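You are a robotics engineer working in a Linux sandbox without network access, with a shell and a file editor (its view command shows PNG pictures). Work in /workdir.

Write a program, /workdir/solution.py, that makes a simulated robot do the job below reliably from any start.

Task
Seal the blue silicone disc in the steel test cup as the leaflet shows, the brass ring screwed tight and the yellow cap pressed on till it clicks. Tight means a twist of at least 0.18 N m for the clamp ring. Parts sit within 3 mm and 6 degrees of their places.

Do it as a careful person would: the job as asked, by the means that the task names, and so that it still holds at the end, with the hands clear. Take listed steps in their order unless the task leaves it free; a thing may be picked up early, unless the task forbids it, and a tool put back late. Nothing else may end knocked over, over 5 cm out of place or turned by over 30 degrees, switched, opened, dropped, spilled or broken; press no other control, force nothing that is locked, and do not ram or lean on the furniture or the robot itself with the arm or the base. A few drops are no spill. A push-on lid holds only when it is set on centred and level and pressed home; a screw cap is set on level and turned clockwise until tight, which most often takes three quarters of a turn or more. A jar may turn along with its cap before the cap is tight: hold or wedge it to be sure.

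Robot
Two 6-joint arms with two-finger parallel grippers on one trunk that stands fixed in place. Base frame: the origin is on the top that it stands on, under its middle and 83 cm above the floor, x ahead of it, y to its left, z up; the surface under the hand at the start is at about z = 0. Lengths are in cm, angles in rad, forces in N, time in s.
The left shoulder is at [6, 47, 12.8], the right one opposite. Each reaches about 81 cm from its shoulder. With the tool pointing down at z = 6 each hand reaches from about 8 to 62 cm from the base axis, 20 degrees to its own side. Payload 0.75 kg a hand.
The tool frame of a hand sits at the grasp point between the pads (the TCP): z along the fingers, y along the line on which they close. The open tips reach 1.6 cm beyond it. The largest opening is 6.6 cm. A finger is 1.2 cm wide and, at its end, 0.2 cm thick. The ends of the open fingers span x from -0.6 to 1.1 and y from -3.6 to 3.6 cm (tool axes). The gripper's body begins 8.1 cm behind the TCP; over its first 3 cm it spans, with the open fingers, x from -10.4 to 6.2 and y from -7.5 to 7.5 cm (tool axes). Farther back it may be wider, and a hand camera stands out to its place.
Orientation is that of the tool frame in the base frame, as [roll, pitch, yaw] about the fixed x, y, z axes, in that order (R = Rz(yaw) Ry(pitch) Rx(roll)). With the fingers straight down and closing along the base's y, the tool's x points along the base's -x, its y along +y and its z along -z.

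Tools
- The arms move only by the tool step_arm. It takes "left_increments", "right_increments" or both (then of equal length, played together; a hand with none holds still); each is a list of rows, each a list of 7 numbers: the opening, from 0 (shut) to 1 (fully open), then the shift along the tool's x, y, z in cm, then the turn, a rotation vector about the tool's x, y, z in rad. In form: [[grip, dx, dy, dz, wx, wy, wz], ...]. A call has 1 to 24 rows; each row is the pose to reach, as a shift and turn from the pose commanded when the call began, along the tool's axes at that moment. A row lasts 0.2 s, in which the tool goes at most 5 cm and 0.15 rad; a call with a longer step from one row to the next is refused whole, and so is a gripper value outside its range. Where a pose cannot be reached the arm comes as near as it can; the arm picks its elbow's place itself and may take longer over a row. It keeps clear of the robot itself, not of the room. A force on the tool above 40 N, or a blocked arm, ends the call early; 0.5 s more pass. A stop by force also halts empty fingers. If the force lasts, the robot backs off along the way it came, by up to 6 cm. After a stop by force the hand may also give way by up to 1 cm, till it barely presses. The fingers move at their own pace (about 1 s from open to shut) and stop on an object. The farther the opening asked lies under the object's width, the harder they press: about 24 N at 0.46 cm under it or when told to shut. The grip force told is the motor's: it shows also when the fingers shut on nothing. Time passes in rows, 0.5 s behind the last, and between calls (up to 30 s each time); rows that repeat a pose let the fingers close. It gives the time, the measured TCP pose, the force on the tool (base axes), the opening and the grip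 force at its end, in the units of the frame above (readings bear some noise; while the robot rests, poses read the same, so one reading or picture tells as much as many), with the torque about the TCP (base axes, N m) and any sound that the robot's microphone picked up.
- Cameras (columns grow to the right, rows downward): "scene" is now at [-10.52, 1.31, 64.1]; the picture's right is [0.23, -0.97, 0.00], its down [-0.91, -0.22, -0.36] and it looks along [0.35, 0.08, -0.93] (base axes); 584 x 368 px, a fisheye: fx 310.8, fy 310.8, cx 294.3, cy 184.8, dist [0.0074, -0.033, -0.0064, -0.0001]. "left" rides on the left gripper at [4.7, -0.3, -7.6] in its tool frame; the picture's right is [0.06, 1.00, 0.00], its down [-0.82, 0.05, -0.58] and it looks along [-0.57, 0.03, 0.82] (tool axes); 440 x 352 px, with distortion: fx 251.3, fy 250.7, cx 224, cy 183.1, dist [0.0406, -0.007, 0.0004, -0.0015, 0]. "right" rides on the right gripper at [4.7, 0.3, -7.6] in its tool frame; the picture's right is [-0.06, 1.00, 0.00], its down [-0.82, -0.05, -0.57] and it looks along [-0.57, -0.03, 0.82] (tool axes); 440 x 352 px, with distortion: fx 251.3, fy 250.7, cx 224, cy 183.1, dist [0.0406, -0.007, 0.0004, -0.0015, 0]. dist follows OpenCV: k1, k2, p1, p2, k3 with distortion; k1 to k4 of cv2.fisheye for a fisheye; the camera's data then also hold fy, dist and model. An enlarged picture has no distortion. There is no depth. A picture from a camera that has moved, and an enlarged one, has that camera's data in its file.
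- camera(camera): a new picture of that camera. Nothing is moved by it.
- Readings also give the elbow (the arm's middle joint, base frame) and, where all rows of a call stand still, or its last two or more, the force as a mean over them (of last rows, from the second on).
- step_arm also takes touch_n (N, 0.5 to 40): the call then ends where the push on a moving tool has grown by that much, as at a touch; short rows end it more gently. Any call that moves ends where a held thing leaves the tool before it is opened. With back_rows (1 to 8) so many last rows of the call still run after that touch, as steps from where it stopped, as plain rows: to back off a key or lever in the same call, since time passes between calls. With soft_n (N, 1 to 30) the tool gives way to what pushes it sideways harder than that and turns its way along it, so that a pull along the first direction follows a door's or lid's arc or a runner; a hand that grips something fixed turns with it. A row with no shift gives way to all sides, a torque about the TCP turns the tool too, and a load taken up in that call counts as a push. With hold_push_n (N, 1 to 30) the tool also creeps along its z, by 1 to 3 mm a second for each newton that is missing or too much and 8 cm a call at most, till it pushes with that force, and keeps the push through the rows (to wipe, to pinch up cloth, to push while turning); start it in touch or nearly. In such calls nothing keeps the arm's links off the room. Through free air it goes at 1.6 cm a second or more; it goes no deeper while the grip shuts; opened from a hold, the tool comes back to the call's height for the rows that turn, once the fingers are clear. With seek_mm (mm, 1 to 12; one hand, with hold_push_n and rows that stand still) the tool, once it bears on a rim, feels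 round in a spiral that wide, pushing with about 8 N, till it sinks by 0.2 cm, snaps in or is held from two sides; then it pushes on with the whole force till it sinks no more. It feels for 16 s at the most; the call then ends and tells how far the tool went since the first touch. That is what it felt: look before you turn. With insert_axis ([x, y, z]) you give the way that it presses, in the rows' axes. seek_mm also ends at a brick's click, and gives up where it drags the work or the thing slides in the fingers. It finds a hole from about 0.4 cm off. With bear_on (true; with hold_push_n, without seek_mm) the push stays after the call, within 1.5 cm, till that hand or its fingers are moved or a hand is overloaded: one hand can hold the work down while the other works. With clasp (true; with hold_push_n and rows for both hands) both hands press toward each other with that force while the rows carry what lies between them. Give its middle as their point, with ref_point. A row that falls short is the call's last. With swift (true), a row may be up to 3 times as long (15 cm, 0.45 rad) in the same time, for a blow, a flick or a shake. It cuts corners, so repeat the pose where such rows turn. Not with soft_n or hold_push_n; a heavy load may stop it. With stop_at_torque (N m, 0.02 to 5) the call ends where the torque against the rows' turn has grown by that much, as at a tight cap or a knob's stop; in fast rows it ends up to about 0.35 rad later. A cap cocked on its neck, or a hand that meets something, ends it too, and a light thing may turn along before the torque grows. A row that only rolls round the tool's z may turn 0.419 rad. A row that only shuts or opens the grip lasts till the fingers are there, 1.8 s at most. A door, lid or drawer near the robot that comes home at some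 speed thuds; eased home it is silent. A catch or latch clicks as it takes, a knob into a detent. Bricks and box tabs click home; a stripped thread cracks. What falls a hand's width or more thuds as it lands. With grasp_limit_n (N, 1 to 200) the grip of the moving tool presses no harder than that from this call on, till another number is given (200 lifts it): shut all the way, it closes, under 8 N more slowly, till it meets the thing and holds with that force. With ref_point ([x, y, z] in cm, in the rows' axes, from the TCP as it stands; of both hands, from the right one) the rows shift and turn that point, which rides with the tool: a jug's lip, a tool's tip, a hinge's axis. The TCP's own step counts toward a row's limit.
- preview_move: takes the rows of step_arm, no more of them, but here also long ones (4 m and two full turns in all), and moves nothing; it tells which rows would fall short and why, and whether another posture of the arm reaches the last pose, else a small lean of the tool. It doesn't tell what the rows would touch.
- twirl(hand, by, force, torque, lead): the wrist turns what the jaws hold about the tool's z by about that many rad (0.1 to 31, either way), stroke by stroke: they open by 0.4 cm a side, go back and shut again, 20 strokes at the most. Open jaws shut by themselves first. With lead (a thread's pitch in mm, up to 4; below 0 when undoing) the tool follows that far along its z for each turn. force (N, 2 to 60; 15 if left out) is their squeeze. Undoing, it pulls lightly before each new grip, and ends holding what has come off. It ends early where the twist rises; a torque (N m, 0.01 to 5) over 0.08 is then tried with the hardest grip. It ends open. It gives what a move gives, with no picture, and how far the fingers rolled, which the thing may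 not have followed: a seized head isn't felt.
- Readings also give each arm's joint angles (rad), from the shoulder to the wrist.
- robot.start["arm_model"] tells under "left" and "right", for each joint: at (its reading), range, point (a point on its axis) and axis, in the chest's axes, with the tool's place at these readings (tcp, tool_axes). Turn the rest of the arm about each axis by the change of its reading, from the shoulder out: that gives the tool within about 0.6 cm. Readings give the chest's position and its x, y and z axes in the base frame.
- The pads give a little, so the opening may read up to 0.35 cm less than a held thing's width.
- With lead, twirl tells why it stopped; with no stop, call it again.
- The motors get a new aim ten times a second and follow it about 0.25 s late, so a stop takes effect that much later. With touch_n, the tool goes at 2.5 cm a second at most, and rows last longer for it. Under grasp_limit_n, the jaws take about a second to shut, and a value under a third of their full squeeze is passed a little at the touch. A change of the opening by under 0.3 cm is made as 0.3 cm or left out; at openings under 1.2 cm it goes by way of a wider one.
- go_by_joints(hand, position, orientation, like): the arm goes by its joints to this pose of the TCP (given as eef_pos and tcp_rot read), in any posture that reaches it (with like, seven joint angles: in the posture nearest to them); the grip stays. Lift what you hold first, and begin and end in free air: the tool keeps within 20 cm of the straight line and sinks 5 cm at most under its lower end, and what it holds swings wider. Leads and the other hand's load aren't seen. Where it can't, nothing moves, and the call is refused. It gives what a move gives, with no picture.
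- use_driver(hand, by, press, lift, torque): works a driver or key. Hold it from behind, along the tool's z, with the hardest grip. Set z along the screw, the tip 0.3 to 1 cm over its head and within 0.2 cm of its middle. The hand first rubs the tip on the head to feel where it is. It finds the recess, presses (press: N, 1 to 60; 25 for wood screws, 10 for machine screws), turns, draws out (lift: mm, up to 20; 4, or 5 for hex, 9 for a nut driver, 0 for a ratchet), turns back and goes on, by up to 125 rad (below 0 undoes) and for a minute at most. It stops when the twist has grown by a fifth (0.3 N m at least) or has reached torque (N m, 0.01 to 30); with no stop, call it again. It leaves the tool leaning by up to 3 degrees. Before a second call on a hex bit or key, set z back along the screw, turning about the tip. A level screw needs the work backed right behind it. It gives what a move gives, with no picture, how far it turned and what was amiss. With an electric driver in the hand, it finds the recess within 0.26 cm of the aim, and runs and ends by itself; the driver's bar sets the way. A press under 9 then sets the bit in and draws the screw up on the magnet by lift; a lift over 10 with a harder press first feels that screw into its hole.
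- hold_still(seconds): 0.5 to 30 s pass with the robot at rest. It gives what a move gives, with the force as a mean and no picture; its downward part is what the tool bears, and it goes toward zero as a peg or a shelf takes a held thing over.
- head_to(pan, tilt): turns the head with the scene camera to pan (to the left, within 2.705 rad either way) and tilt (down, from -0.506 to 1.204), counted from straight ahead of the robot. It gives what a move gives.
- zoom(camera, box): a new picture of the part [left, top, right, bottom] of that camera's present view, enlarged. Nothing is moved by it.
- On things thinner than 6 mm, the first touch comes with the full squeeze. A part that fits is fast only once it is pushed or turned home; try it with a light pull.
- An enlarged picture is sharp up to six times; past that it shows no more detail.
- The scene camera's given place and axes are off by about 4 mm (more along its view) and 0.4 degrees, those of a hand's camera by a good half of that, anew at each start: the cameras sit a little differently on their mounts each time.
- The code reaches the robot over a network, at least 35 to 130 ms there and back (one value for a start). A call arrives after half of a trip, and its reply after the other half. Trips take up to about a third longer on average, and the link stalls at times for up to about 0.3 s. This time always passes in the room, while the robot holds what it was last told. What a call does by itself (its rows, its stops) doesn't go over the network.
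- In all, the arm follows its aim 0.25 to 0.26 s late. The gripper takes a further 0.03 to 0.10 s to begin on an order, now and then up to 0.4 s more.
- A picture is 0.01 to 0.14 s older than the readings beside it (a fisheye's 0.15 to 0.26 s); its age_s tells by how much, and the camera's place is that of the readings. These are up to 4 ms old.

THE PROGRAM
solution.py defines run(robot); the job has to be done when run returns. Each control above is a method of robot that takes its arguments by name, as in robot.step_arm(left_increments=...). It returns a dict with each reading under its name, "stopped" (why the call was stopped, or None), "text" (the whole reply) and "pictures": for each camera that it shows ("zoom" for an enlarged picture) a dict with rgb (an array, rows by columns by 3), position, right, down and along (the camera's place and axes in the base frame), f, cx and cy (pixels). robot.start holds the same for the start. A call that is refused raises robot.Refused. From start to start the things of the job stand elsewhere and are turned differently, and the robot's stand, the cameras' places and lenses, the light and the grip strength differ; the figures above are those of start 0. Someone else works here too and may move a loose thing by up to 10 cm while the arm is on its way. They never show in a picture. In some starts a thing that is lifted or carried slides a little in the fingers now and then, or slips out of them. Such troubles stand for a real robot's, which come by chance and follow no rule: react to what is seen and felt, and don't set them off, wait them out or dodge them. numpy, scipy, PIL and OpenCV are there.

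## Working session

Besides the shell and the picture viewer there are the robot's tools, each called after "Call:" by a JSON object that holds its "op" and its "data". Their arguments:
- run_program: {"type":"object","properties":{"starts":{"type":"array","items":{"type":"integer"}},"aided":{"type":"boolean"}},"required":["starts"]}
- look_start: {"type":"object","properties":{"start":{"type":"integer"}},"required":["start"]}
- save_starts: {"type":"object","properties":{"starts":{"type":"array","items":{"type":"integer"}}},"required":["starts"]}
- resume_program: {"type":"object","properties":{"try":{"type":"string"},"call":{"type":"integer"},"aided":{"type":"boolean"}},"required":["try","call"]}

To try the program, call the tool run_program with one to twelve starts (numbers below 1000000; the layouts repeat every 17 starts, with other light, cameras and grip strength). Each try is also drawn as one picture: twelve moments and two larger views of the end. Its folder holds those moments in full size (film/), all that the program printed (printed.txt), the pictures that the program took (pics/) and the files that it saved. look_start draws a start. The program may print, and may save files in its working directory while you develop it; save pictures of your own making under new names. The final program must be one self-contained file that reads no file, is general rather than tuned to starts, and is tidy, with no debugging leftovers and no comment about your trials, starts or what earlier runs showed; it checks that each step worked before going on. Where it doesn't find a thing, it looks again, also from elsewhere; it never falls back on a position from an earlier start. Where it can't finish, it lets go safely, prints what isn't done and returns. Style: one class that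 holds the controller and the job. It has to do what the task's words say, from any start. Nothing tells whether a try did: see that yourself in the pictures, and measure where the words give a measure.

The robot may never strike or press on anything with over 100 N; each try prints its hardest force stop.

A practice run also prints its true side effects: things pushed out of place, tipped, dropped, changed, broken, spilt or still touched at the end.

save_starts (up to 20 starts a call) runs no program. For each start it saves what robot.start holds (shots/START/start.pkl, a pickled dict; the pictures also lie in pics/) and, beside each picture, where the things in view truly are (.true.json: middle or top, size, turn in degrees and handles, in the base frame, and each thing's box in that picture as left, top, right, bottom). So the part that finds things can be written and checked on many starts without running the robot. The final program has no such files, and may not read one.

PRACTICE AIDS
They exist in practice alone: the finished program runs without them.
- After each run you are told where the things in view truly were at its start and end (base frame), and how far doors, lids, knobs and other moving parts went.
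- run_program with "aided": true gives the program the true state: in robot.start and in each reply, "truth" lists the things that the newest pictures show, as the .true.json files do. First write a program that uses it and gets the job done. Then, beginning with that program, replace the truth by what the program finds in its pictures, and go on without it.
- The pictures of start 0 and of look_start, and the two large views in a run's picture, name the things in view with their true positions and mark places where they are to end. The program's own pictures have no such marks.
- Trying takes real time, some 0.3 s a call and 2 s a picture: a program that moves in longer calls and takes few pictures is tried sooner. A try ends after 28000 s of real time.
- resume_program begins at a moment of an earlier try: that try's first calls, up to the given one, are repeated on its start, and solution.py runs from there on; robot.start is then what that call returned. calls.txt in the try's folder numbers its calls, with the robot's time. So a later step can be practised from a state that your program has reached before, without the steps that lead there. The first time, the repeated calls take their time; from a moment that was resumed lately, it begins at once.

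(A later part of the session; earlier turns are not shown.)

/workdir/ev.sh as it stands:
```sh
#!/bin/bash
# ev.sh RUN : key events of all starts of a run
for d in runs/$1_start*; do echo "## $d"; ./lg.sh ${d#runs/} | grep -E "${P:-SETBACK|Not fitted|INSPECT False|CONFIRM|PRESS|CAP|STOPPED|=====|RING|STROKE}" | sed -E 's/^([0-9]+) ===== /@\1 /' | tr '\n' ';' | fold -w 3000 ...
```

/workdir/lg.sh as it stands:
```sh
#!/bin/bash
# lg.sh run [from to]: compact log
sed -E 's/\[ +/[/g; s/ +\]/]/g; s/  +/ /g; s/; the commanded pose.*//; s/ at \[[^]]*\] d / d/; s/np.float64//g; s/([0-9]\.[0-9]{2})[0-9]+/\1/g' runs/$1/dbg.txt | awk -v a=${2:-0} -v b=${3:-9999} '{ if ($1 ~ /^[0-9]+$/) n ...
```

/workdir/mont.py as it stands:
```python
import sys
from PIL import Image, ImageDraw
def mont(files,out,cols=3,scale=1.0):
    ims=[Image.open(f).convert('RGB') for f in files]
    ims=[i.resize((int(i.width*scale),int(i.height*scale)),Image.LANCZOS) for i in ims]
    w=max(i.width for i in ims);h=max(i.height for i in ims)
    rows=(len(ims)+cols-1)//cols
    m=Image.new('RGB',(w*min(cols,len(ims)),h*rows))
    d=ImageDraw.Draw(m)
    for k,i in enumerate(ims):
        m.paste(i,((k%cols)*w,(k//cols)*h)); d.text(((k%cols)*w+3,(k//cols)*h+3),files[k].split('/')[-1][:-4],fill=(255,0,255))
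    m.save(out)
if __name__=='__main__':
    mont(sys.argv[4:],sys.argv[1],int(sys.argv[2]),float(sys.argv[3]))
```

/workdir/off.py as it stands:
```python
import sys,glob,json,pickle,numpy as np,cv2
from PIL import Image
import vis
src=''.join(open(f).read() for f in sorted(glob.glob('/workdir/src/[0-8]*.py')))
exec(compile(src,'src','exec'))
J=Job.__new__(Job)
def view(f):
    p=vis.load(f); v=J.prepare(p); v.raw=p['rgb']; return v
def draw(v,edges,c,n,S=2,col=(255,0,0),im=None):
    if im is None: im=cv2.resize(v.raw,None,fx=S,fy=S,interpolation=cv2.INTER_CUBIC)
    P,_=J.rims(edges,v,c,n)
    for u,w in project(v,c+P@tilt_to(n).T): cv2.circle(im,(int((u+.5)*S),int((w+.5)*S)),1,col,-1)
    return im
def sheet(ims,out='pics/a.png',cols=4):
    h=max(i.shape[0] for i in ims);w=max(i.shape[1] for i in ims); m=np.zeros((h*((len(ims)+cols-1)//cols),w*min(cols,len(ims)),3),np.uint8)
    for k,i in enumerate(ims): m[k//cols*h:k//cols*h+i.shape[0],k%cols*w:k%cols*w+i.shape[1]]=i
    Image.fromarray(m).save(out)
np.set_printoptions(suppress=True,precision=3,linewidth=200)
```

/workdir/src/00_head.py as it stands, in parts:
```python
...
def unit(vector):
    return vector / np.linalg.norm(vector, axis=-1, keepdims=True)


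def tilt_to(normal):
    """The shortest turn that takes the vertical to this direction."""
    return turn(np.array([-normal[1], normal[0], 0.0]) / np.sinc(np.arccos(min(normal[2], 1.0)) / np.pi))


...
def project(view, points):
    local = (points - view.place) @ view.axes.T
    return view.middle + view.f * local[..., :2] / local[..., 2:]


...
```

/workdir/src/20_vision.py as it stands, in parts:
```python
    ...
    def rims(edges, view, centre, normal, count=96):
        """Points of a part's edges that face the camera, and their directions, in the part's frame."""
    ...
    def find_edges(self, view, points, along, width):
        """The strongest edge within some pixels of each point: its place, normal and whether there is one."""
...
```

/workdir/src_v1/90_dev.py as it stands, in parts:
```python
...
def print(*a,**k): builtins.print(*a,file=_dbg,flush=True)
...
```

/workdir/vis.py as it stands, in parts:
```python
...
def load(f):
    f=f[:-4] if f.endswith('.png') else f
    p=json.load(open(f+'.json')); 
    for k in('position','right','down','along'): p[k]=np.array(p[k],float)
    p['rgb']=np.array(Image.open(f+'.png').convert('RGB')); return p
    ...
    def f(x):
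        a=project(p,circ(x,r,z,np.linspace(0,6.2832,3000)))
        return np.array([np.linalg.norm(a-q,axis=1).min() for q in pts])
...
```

```bash
cd /workdir; ./lg.sh 045_start28 183 260; echo; ./lg.sh 045_start22 236 345
```

```text
185 253s cup OK q0.95 s1.00 tool [0.04 0.12 2.21] tilt [0. -0.] d[-0.02 -0.01 0.01]
185 253s slip ring OK q0.90 s1.00 tool [0. 0.17 2.03] tilt [-0. -0.2] d[0.03 0.06 0.03]
INSPECT True 1.55
TRUTH [('test cup', [18.1, -4.7, 2.2], 122.0, 0), ('slip ring', [18.1, -4.7, 4.2], -82.0, 0)]
185 ===== clamp ring
185 FIND clamp ring [36.6 -23.77 2.7]
187 257s clamp ring NO q0.03 s0.99 tool [-0.53 -1.5 4.12] tilt [-5.6 0.5] d[0.37 -1.24 0.04]
187 257s clamp ring NO q0.14 s0.61 tool [2.51 -1.56 6.14] tilt [6.2 7.9] d[-2.68 -1.25 -0.97]
SETBACK the clamp ring is not where it was seen
193 FIND clamp ring [43.4 -29.25 2.7]
195 271s clamp ring OK q0.88 s0.98 tool [-1.28 -1.4 3.84] tilt [-1.8 1.2] d[1.22 -1.01 -0.31]
197 274s clamp ring OK q0.88 s1.00 tool [-0.03 0.06 1.63] tilt [-1.8 1.1] d[0.07 0.08 -0.09]
199 276s clamp ring OK q0.88 s0.98 tool [-0.21 0.12 0.72] tilt [-1.8 1.2] d[-0.06 -0.02 0.02]
201 278s clamp ring OK q0.90 s0.95 tool [-0.36 0.04 -0.66] tilt [-1.6 1.] d[-0.05 0.03 -0.02]
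202 jaws 0.0 200.0 -> 3.78 27.5
204 283s clamp ring OK q0.92 s0.80 tool [-0.32 -0. -0.66] tilt [-1.5 1.2] d[-0.01 -0. 0.01]
207 feel 27.43
209 STOPPED stopped in row 14 (right hand): the held thing left the tool
SETBACK stopped in row 14 (right hand): the held thing left the tool
211 296s clamp ring NO q0.13 s0.58 tool [-0.08 0.15 -0.62] tilt [-0.8 2.3] d[-0.24 0.16 -0.03]
211 296s clamp ring NO q0.18 s0.67 tool [0.35 0.84 -0.4] tilt [6.7 -14.4] d[-0.67 0.84 -0.26]
SETBACK the clamp ring is not in the fingers
214 299s clamp ring NO q0.26 s0.96 tool [1.14 0.19 1.73] tilt [-3.6 2.3] d[-1.12 0.12 0.11]
219 FIND clamp ring [34.39 -16.47 2.7]
221 310s clamp ring OK q0.90 s1.00 tool [-1.27 -0.73 3.24] tilt [11.9 1.8] d[0.84 -0.4 0.26]
223 314s clamp ring OK q0.84 s1.00 tool [-0.23 -0.19 1.65] tilt [11.7 2.5] d[0.07 -0.04 -0.11]
225 316s clamp ring OK q0.84 s0.98 tool [0.04 0.1 0.59] tilt [11.6 2.4] d[-0.01 0.02 -0.03]
228 319s clamp ring OK q0.90 s0.95 tool [-0.31 0.02 -0.7] tilt [11.7 2.3] d[-0.04 -0.01 -0.]
229 jaws 0.0 200.0 -> 3.84 28.3
231 323s clamp ring OK q0.91 s0.81 tool [-0.28 -0.01 -0.71] tilt [12.2 2.7] d[-0.02 -0.01 0.01]
234 feel 27.87
237 333s clamp ring OK q0.76 s0.83 tool [-0.31 -0. -0.58] tilt [-1.2 -0.5] d[0.03 0. -0.13]
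237 333s cup OK q0.98 s0.30 tool [-0.23 -0.13 4.12] tilt [0. 0.] d[-0.02 0.02 0.01]
243 341s clamp ring OK q0.87 s0.83 tool [-0.31 -0.01 -0.56] tilt [-0.5 0.1] d[0. -0. -0.01]
243 341s cup NO q0.41 s0.21 tool [-0.27 0.01 2.08] tilt [0. -0.] d[-0.1 0.01 -0.]
SETBACK the cup is not where it was seen
249 FIND cup [17.94 -4.39 4.4]
252 355s clamp ring OK q0.73 s0.83 tool [-0.31 -0. -0.56] tilt [-0.8 1.] d[0. 0. -0.]
252 355s cup OK q0.78 s0.39 tool [1.62 -0. 4.23] tilt [-0.1 0.] d[0.15 0.03 0.05]
254 357s clamp ring OK q0.74 s0.83 tool [-0.31 -0. -0.56] tilt [-1. -0.2] d[-0. -0. 0.]
254 357s cup OK q0.95 s0.31 tool [-0.22 -0.18 3.88] tilt [-0. -0.] d[-0.04 -0.02 -0.01]
260 365s clamp ring OK q0.85 s0.83 tool [-0.31 -0.01 -0.57] tilt [-1. 0.] d[-0. -0. 0.]
260 365s cup NO q0.62 s0.18 tool [-0.31 -0.05 2.08] tilt [0. 0.] d[0.01 -0.04 0.]
SETBACK the cup is not where it was seen

236 290s slip ring OK q0.92 s1.00 tool [0.29 -0.66 4.34] tilt [0.6 0.2] d[-0.13 -0.35 0.18]
238 293s slip ring OK q0.95 s1.00 tool [0.06 -0.11 0.84] tilt [1. 0.4] d[-0.03 0.03 -0.01]
240 295s slip ring OK q0.92 s1.00 tool [-0.06 0.06 -0.58] tilt [1. 0.4] d[0.01 0.01 0.02]
241 jaws 0.0 3.0 -> 4.13 3.2
243 300s slip ring OK q0.90 s0.90 tool [-0.05 -0.01 -0.59] tilt [1.1 0.7] d[-0.01 -0.01 0.03]
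246 feel 3.53
247 STOPPED stopped in row 8 (right hand): the held thing left the tool
SETBACK stopped in row 8 (right hand): the held thing left the tool
249 308s slip ring NO q0.18 s0.59 tool [0.13 0.11 -0.56] tilt [0.5 0.9] d[-0.18 0.12 -0.03]
249 308s slip ring NO q0.35 s0.66 tool [0.7 0.05 -0.43] tilt [-1.5 -12.1] d[-0.76 0.05 -0.17]
SETBACK the slip ring is not in the fingers
252 312s cup OK q0.96 s1.00 tool [-0.12 0.09 1.97] tilt [-0. -0.] d[-0.01 -0.03 -0.01]
252 312s slip ring NO q0.53 s1.00 tool [-0.05 0.09 1.87] tilt [0. -0.] d[-0.07 0. -0.05]
INSPECT False 0.30
252 312s slip ring NO q0.64 s1.00 tool [-0.09 0.09 2.53] tilt [0.1 -0.1] d[-0.03 -0.01 -0.75]
257 FIND slip ring [19.27 -16.82 2.3]
259 323s slip ring OK q0.95 s1.00 tool [-0.15 -0.65 4.41] tilt [0.4 0.2] d[0.26 -0.52 -0.61]
261 325s slip ring NO q0.05 s1.00 tool [0.35 -0.08 0.74] tilt [0.4 0.2] d[-0.46 0.06 -0.14]
SETBACK the slip ring is not where it was seen
265 332s cup OK q0.96 s1.00 tool [0.03 0.1 2.55] tilt [-0. 0.1] d[-0. -0.04 0.03]
265 332s slip ring NO q0.52 s1.00 tool [0.1 0.1 2.45] tilt [-0.1 -0.1] d[-0.07 -0. -0.05]
INSPECT False 0.31
265 332s slip ring NO q0.66 s1.00 tool [0.06 0.09 3.12] tilt [0.3 0.4] d[-0.03 -0.01 -0.76]
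270 FIND slip ring [23.14 -22.21 2.3]
272 343s slip ring OK q0.93 s1.00 tool [0.43 -1.44 4.89] tilt [0.6 0.4] d[0.09 -0.79 -0.55]
274 346s slip ring OK q0.97 s1.00 tool [-0.26 0.3 0.6] tilt [1.4 0.6] d[-0.12 0.11 0.03]
276 347s slip ring OK q0.92 s1.00 tool [-0.06 0.08 -0.6] tilt [1.5 0.4] d[0.04 0.01 0.]
278 349s slip ring OK q0.94 s1.00 tool [0.08 -0.03 -0.6] tilt [1.4 0.5] d[-0.02 -0.01 -0.01]
279 jaws 0.0 3.0 -> 4.13 3.5
281 354s slip ring OK q0.96 s0.90 tool [0.1 -0.01 -0.62] tilt [1.8 1.1] d[-0. -0.01 0.02]
284 feel 3.67
287 364s slip ring OK q0.93 s0.90 tool [0.11 -0.01 -0.61] tilt [1.3 1.] d[-0. -0. -0.02]
287 364s cup OK q0.94 s0.57 tool [0.22 0.11 1.93] tilt [-0. -0.] d[0.03 0.05 -0.01]
291 369s slip ring OK q0.94 s0.90 tool [0.11 -0.01 -0.62] tilt [1.8 0.8] d[-0. -0. 0.01]
291 369s cup OK q0.96 s0.55 tool [0.15 -0.01 0.15] tilt [0. -0.] d[-0.02 -0.02 -0.01]
295 373s cup OK q0.94 s1.00 tool [-0.09 0.13 2.38] tilt [-0.1 0.1] d[-0.01 0.02 -0.03]
295 373s slip ring OK q0.87 s1.00 tool [-0.11 0.12 2.2] tilt [-0. 0.1] d[0.02 -0. 0.03]
INSPECT True 1.50
TRUTH [('test cup', [17.4, 2.8, 2.2], -23.0, 0), ('slip ring', [17.5, 2.8, 4.2], -58.0, 0)]
295 ===== clamp ring
295 FIND clamp ring [29.77 -29.27 2.7]
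297 378s clamp ring OK q0.85 s0.98 tool [0.67 -1.01 3.92] tilt [10. -2.7] d[-0.69 -0.81 0.36]
299 382s clamp ring OK q0.83 s1.00 tool [-0.01 -0.15 1.65] tilt [10.6 -2.5] d[-0.22 -0.03 -0.04]
301 384s clamp ring OK q0.84 s1.00 tool [0.09 -0.07 0.84] tilt [10.7 -2.6] d[0.04 0.04 -0.01]
305 389s clamp ring OK q0.85 s0.95 tool [-0.35 0.01 -0.73] tilt [10.7 -2.9] d[0.02 0.09 -0.02]
306 jaws 0.0 200.0 -> 3.79 29.8
308 393s clamp ring OK q0.84 s0.81 tool [-0.4 -0. -0.75] tilt [10.9 -3.1] d[-0.01 -0. 0.03]
311 feel 29.93
315 405s clamp ring OK q0.79 s0.83 tool [-0.44 -0.01 -0.36] tilt [1.8 1.3] d[0.04 -0.01 -0.39]
315 405s cup NO q0.95 s0.22 tool [-0.48 0.4 3.48] tilt [-0. 0.] d[0.03 0.06 -0.]
322 414s clamp ring OK q0.85 s0.83 tool [-0.45 -0. -0.34] tilt [1.9 0.4] d[0.01 0.01 -0.02]
322 414s cup NO q0.47 s0.12 tool [-0.4 -0.1 2.36] tilt [0. 0.] d[-0.02 -0.08 0.]
SETBACK the cup is not where it was seen
328 FIND cup [17.29 2.58 4.4]
329 STOPPED stopped in row 22 (right hand): the held thing left the tool
SETBACK stopped in row 22 (right hand): the held thing left the tool
331 430s clamp ring NO q0.08 s0.57 tool [-0.23 0.07 -0.26] tilt [1.8 -0.] d[-0.22 0.07 -0.08]
331 430s clamp ring NO q0.08 s0.47 tool [-0.5 -0.68 -0.33] tilt [-12.4 5.] d[0.05 -0.68 -0.01]
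SETBACK the clamp ring is not in the fingers
334 434s cup OK q0.95 s1.00 tool [-0.14 0.09 4.27] tilt [-0.2 0.1] d[-0.02 0.11 0.01]
336 437s cup OK q0.96 s1.00 tool [0.07 -0.2 2.36] tilt [0.1 -0.1] d[0.02 -0.04 -0.03]
338 439s clamp ring NO q0.29 s0.96 tool [1.03 0.14 1.7] tilt [1. -0.5] d[-1.02 0.03 0.14]
343 FIND clamp ring [25.77 -1.75 2.7]
345 451s clamp ring NO q0.30 s1.00 tool [-2.01 -1.16 5.07] tilt [2.5 -3.6] d[0.58 -0.32 -1.08]
345 451s clamp ring NO q0.28 s1.00 tool [-2.13 -1.14 5.28] tilt [2.6 0.7] d[0.7 -0.3 -0.29]
SETBACK the clamp ring is not where it was seen
```

```bash
cd /workdir; R=runs/045_start22; python3 mont.py pics/a.png 3 1 $R/v345_clam.jpg $R/v322_cup.jpg $R/v315_cup.jpg runs/045_start28/v243_cup.jpg runs/045_start28/v237_cup.jpg  runs/045_start28/v187_clam.jpg; for s in 17 19 22; do echo "## $s"; ./lg.sh 045_start$s | awk '/===== gasket/{p=1} /===== (disc|slip)/{p=0} p' | grep -v "cup OK" | sed -E 's/^[0-9]+ [0-9]+s gasket OK (q[0-9.]+) s[0-9.]+ tool (\[[^]]*\]).*/\n\2/; s/^[0-9]+ jaws ([0-9.]+) [0-9.]+ -> ([0-9.]+) /\1:/; s/^[0-9]+ feel /f/' | tr '\n' ' ' | cut -c1-3800; echo; done
```

```text
## 17
63 ===== gasket 63 FIND gasket [22.33 12.03 1.8]  [0.13 0.15 3.46]  [0.12 -0.02 0.89]  [0.03 -0. -0.48] 4.2:0.1 4.16:0.1 4.2:0.0 4.16:0.1 4.1:0.5 f0.60  [0.01 0.02 -0.32] f0.20 94 129s gasket NO q0.36 s1.00 tool [-0.35 0.08 2.01] tilt [0.1 -0.1] d[0.46 0.07 -0.6]  [-0.41 -0.53 2.53] 96 135s gasket NO q0.35 s1.00 tool [0.64 0.14 0.74] tilt [13.1 -11.1] d[-0.24 0.36 0.2] SETBACK the gasket is not where it was seen 103 FIND gasket [31.16 5.63 1.8]  [-0.04 0.27 3.14]  [0.32 -0.31 0.89]  [0.12 0.03 -0.46] 4.2:0.1 4.16:0.0 4.2:0.0 4.16:0.1 4.1:0.0  [0.14 -0.1 -0.47]  [0.01 0.04 -0.47] 4.2:0.5 f0.20 4.16:1.7 4.2:0.6 f0.43  [-0.16 0.02 -0.34] f0.17  [-0.18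 -0.09 1.58]  [0.04 0.14 0.7]  [0.01 0.07 -0.46] 4.2:0.2 f0.33  [0.23 0.06 0.01]  [0.04 -0.26 1.48]  [0.03 0.17 0.81]  [-0. -0.03 -0.48] 4.2:0.1 4.16:0.1 4.2:0.0 4.16:0.0 4.1:4.4  [-0.1 0.17 -0.44]  [-0. -0.01 -0.43] 4.2:0.1 4.16:0.1 4.2:0.0 4.16:0.0 4.1:2.2  [-0.03 -0.14 -0.49]  [0. 0.02 -0.43] 4.2:0.1 4.16:0.0 4.2:0.1 4.16:0.0 4.1:2.5  [0.06 -0.06 -0.47] 4.2:0.0 4.16:0.0 4.2:0.1 4.16:0.0 4.1:1.0 f0.90 248 STOPPED stopped in row 4 (left hand): the held thing left the tool SETBACK stopped in row 4 (left hand): the held thing left the tool  [0.06 0.01 -0.34] 253 STOPPED stopped in row 4 (left hand): the held thing left the tool  [0.08 0.06 -0.06]  [0.06 0.07 0.01]  [-0.01 -0.15 2.89] INSPECT True 0.26 TRUTH [('test cup', [18.1, -5.4, 2.2], -140.0, 0), ('flat gasket', [22.4, 12.2, 1.7], -81.0, 22), ('flat gasket', [18.1, -5.3, 3.4], -79.0, 0)] 292 ===== gasket 301 FIND gasket [22.58 11.62 1.8] 304 379s gasket NO q0.30 s1.00 tool [-0.25 -0.11 5.25] tilt [0.3 0.1] d[0.19 -0.21 -1.42]  [0.13 -0.03 3.52]  [0.1 0.24 0.88]  [0.01 -0.01 -0.47] 4.2:0.0 4.16:0.1 4.2:0.2 f0.07 4.16:0.1 4.1:0.6 f0.37  [0.1 0.02 -0.48] f0.50  [0.11 0.02 -0.49]  [0.1 0.02 -0.48]  [0.02 -0.09 2.85] INSPECT True 0.34 TRUTH [('test cup', [18.1, -5.4, 2.2], -140.0, 0), ('flat gasket', [18.1, -5.4, 3.8], -12.0, 0), ('flat gasket', [18.1, -5.3, 3.4], -79.0, 0)] 

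## 19
33 ===== gasket 33 FIND gasket [29.42 16.04 1.8]  [-0.08 0.11 3.99]  [-0. 0.11 0.78]  [0.05 0.05 -0.44] 4.2:0.2 f0.03 4.16:0.3 f0.30 4.2:0.6 f0.20 4.16:0.1 4.1:2.7  [-0.04 -0.19 -0.37]  [0.03 -0.07 -0.37] 4.2:0.0 4.16:1.5 4.2:0.3 f0.23 4.16:0.5 f0.23 4.1:2.3  [-0.03 -0.05 -0.44] 4.2:1.2 f1.20 4.16:0.4 f0.10 4.2:0.3 f0.17 4.16:0.1 4.1:3.2  [-0.05 -0. -0.47] 4.2:0.1 4.16:0.0 4.2:0.1 4.16:0.1 4.1:1.2 f0.97  [0.08 0.08 -0.43]  [-0.02 0.04 -0.4] 4.2:0.1 4.16:2.2 4.2:0.1 4.16:0.2 f0.43  [0.07 0.01 0.03]  [-0.04 -0.05 1.54]  [-0.02 -0.06 0.86]  [0.02 0.08 -0.39]  [0.06 0.02 -0.38] 4.2:0.0 4.16:0.0 4.2:0.2 f0.00 4.16:0.0 4.1:1.1 f0.90  [0.1 0. -0.3] f0.77  [0.12 0.01 -0.3]  [0.12 0.01 -0.3]  [-0.04 0.23 2.99] INSPECT True 0.24 TRUTH [('test cup', [22.3, -0.8, 2.2], -104.0, 0), ('flat gasket', [23.9, 26.5, 1.7], -104.0, 0), ('flat gasket', [22.3, -0.8, 3.4], -103.0, 0)] 227 ===== gasket 227 FIND gasket [24.02 25.45 1.8]  [-0.4 -0.12 3.92]  [0.03 0.19 0.77]  [-0.05 0.05 -0.43] 4.2:0.5 f0.23 4.16:0.1 4.2:0.2 f0.03 4.16:0.1 4.1:2.3  [-0.11 -0.18 -0.48]  [0.03 -0.01 -0.43] 4.2:0.0 4.16:0.0 4.2:0.0 4.16:0.0 4.1:2.0  [0.03 0.15 -0.37]  [-0.05 0.02 -0.4] 4.2:0.6 f0.80  [-0.03 0.01 -0.39] f0.73  [-0.02 0.01 -0.39]  [-0.03 0.01 -0.38]  [0.05 0.23 2.89] INSPECT True 0.33 TRUTH [('test cup', [22.3, -0.8, 2.2], -104.0, 0), ('flat gasket', [22.3, -0.8, 3.8], -97.0, 0), ('flat gasket', [22.3, -0.8, 3.4], -103.0, 0)] 

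## 22
33 ===== gasket 33 FIND gasket [29.65 17.79 1.8]  [-0.5 -0.25 3.86]  [-0.02 0.14 0.88]  [-0.03 -0.01 -0.41] 4.2:0.1 4.16:0.0 4.2:0.0 4.16:0.0 4.1:2.4  [-0.18 0.08 -0.45]  [-0.02 0.01 -0.45] 4.2:0.6 f0.93  [-0.04 0.02 -0.31] f1.03  [-0.02 0.01 -0.31]  [-0.03 0.02 -0.29]  [-0. 0.06 3.21] INSPECT True 0.23 TRUTH [('test cup', [17.4, 2.8, 2.2], -23.0, 0), ('flat gasket', [21.1, 24.3, 1.7], -78.0, 0), ('flat gasket', [17.4, 2.8, 3.4], -70.0, 0)] 104 ===== gasket 104 FIND gasket [20.63 23.95 1.8]  [-0.41 0.03 3.93]  [0.05 -0.03 0.63]  [0.01 0.01 -0.39] 4.2:0.1 4.16:0.1 4.2:0.1 4.16:0.3 f0.30 4.1:2.6  [0.08 -0.16 -0.36]  [0.05 0.01 -0.39] 4.2:0.1 4.16:0.1 4.2:0.2 f0.00 4.16:0.1 4.1:1.4  [-0.08 -0.02 -0.36] 4.2:0.1 4.16:1.6 4.2:0.3 f0.53  [-0.06 0.02 -0.35] f0.13  [0.2 -0.01 1.62]  [-0.17 -0.25 0.76]  [0.06 0.05 -0.41] 4.2:0.0 4.16:0.3 f0.03 4.2:0.0 4.16:0.1 4.1:1.4  [0.02 0. -0.38] 4.2:0.2 f0.07 4.16:1.8 4.2:0.3 f0.50  [0.05 0.01 -0.35] f0.50  [0.07 0.01 -0.36]  [0.06 0.01 -0.35]  [-0. -0.12 2.68] INSPECT True 0.32 TRUTH [('test cup', [17.4, 2.8, 2.2], -23.0, 0), ('flat gasket', [17.4, 2.8, 3.8], -74.0, 0), ('flat gasket', [17.4, 2.8, 3.4], -70.0, 0)] 
```

View /workdir/pics/a.png

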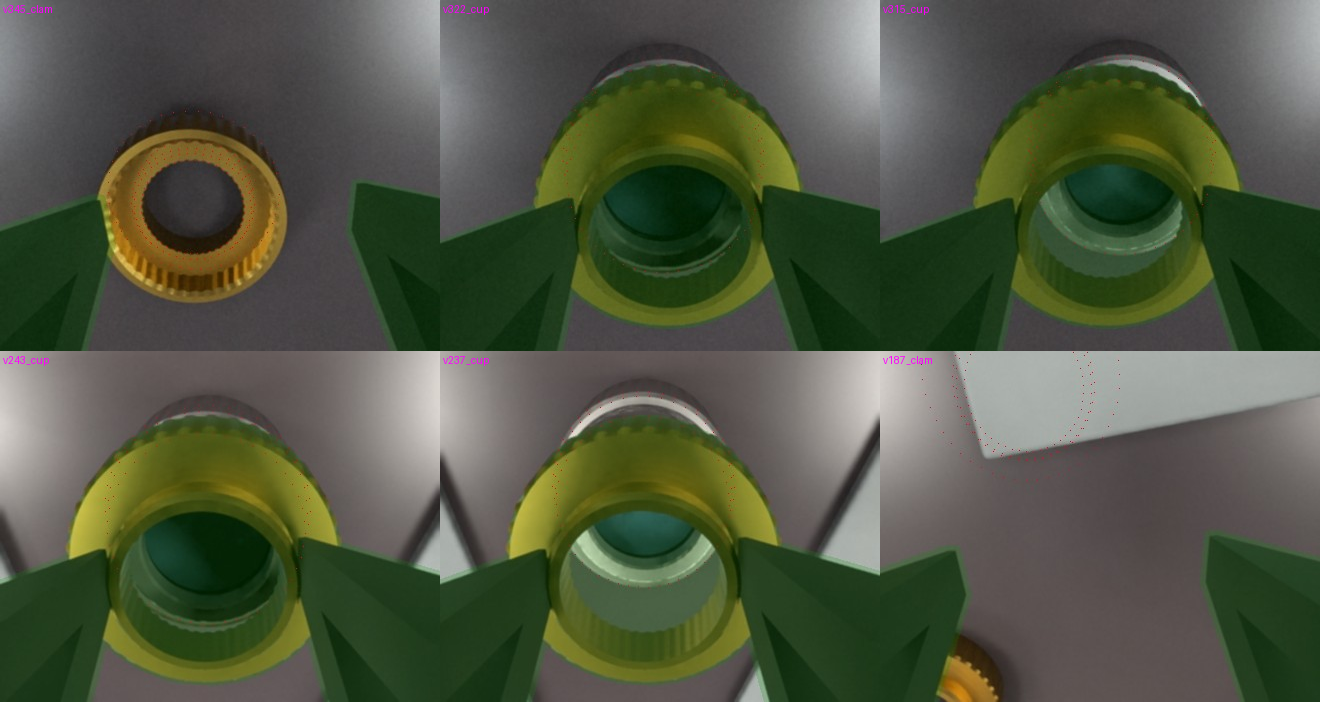

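```bash
cd /workdir
cat > offl.py <<'E'
from off import *
import os,re
def views(run):
    """yield (ident dict, view, truth) for all identify calls of a run"""
    I=pickle.load(open(run+'/idents.pkl','rb')); L=pickle.load(open(run+'/log.pkl','rb'))
    files=sorted(glob.glob(run+'/pics/*_zoom.png')); Z=[e for e in L if e['name']=='zoom']
    assert len(files)==len(Z),(len(files),len(Z))
    F={e['n']:(f,e) for f,e in zip(files,Z)}
    def get(i):
        n=max(k for k in F if k<=i['n']); f,e=F[n]; v=view(f); v.place,v.axes=i['place'],i['axes']
        v.free=np.unpackbits(i['free'])[:v.free.size].reshape(v.free.shape)
        return v,e['r'].get('truth') or []
    return I,get
E
cat > h1.py <<'E'
from offl import *
for run in ['runs/045_start17','runs/045_start19','runs/045_start22','runs/045_start28']:
    I,get=views(run); out=[]
    for i in I:
        if i['name']!='gasket' or i['edges'] is not None or i['fit'].quality<.7 or i['fit'].seen<.97: continue
        v,T=get(i); f=i['fit']; T=[t for t in T if 'gasket' in t['name']]
        t=min(T,key=lambda t:np.hypot(*(np.array(t['centre'])-f.centre)[:2]))
        res=[]
        for E in ([(2.1,0,2),(2.1,-.2,1)],[(1.59,0,-1)]):
            P,A=J.rims([(2.1,0,2),(2.1,-.2,1)] if E[0][0]>2 else E,v,f.centre,f.normal,192); R=tilt_to(f.normal)
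            px=project(v,f.centre+P@R.T); s,nr,fd,_=J.find_edges(v,f.centre+P@R.T,A@R.T,2.5)
            rad=unit(P*[1,1,0]); sc=((project(v,f.centre+(P+.01*rad)@R.T)-px)*nr).sum(1)*100
            r=((s-px)*nr).sum(1)/sc; a=np.arctan2(P[:,1],P[:,0])
            B=np.stack([np.cos(16*a),np.sin(16*a),1+0*a,np.cos(a),np.sin(a),np.cos(2*a),np.sin(2*a)],1)[fd]
            c=np.linalg.lstsq(B,r[fd],rcond=None)[0]
            res+=[np.hypot(*c[:2]),(np.degrees(np.arctan2(c[1],c[0]))/16-t['yaw']+11.25)%22.5-11.25]
        out.append('%d:d%.0f %.3f %.1f|%.3f %.1f'%(i['n'],np.linalg.norm(f.centre-v.place),*res))
    print(run,' ; '.join(out[:14]))
E
python3 h1.py
```

```text
runs/045_start17 66:d14 0.000 -4.3|0.000 4.0 ; 68:d11 0.000 -5.5|0.001 -4.8 ; 71:d10 0.000 8.3|0.000 10.7 ; 106:d13 0.000 -9.2|0.001 -7.6 ; 108:d11 0.006 -10.8|0.001 9.8 ; 111:d10 0.000 -7.4|0.001 6.9 ; 124:d10 0.001 4.2|0.002 2.1 ; 127:d10 0.001 9.4|0.001 -7.3 ; 149:d12 0.001 9.6|0.001 7.0 ; 151:d11 0.000 -4.6|0.001 -8.4 ; 159:d10 0.000 6.7|0.001 -8.1 ; 171:d12 0.001 -1.3|0.001 -9.3 ; 173:d11 0.002 -4.6|0.005 -9.2 ; 176:d10 0.000 -9.6|0.004 -9.5
runs/045_start19 36:d13 0.001 -2.2|0.000 0.7 ; 38:d10 0.004 7.0|0.002 6.4 ; 41:d9 0.000 -0.3|0.002 -1.6 ; 65:d9 0.000 4.3|0.002 -5.3 ; 67:d9 0.000 5.9|0.003 -5.6 ; 87:d9 0.000 -0.2|0.003 -8.2 ; 110:d9 0.000 0.3|0.002 -4.4 ; 127:d9 0.000 -10.9|0.004 -4.3 ; 132:d9 0.000 2.7|0.003 -5.5 ; 150:d11 0.000 0.7|0.001 8.6 ; 152:d10 0.000 3.7|0.001 7.0 ; 155:d9 0.000 -7.7|0.001 10.9 ; 158:d9 0.001 4.8|0.001 6.3 ; 230:d13 0.000 -5.2|0.000 -0.6
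runs/045_start22 36:d14 0.000 -8.2|0.000 -8.1 ; 38:d11 0.000 -2.6|0.003 6.4 ; 40:d10 0.000 -8.4|0.003 -4.5 ; 54:d10 0.000 3.5|0.001 3.4 ; 56:d10 0.000 -5.8|0.002 0.7 ; 107:d14 0.000 -5.4|0.001 -1.8 ; 109:d11 0.006 -4.8|0.004 2.1 ; 114:d10 0.000 8.2|0.001 9.9 ; 134:d10 0.000 5.7|0.002 2.9 ; 137:d10 0.000 -2.3|0.003 -6.8 ; 156:d10 0.000 -10.8|0.000 2.0 ; 175:d12 0.000 -5.6|0.002 -1.8 ; 177:d11 0.005 6.9|0.004 -6.8 ; 179:d10 0.000 4.6|0.001 11.2
runs/045_start28 66:d14 0.000 2.4|0.000 4.3 ; 68:d11 0.000 6.1|0.001 7.4 ; 73:d10 0.000 9.5|0.003 7.4 ; 124:d14 0.000 -0.3|0.000 2.7 ; 126:d11 0.000 -0.8|0.000 11.1 ; 128:d10 0.000 3.2|0.003 0.9
```

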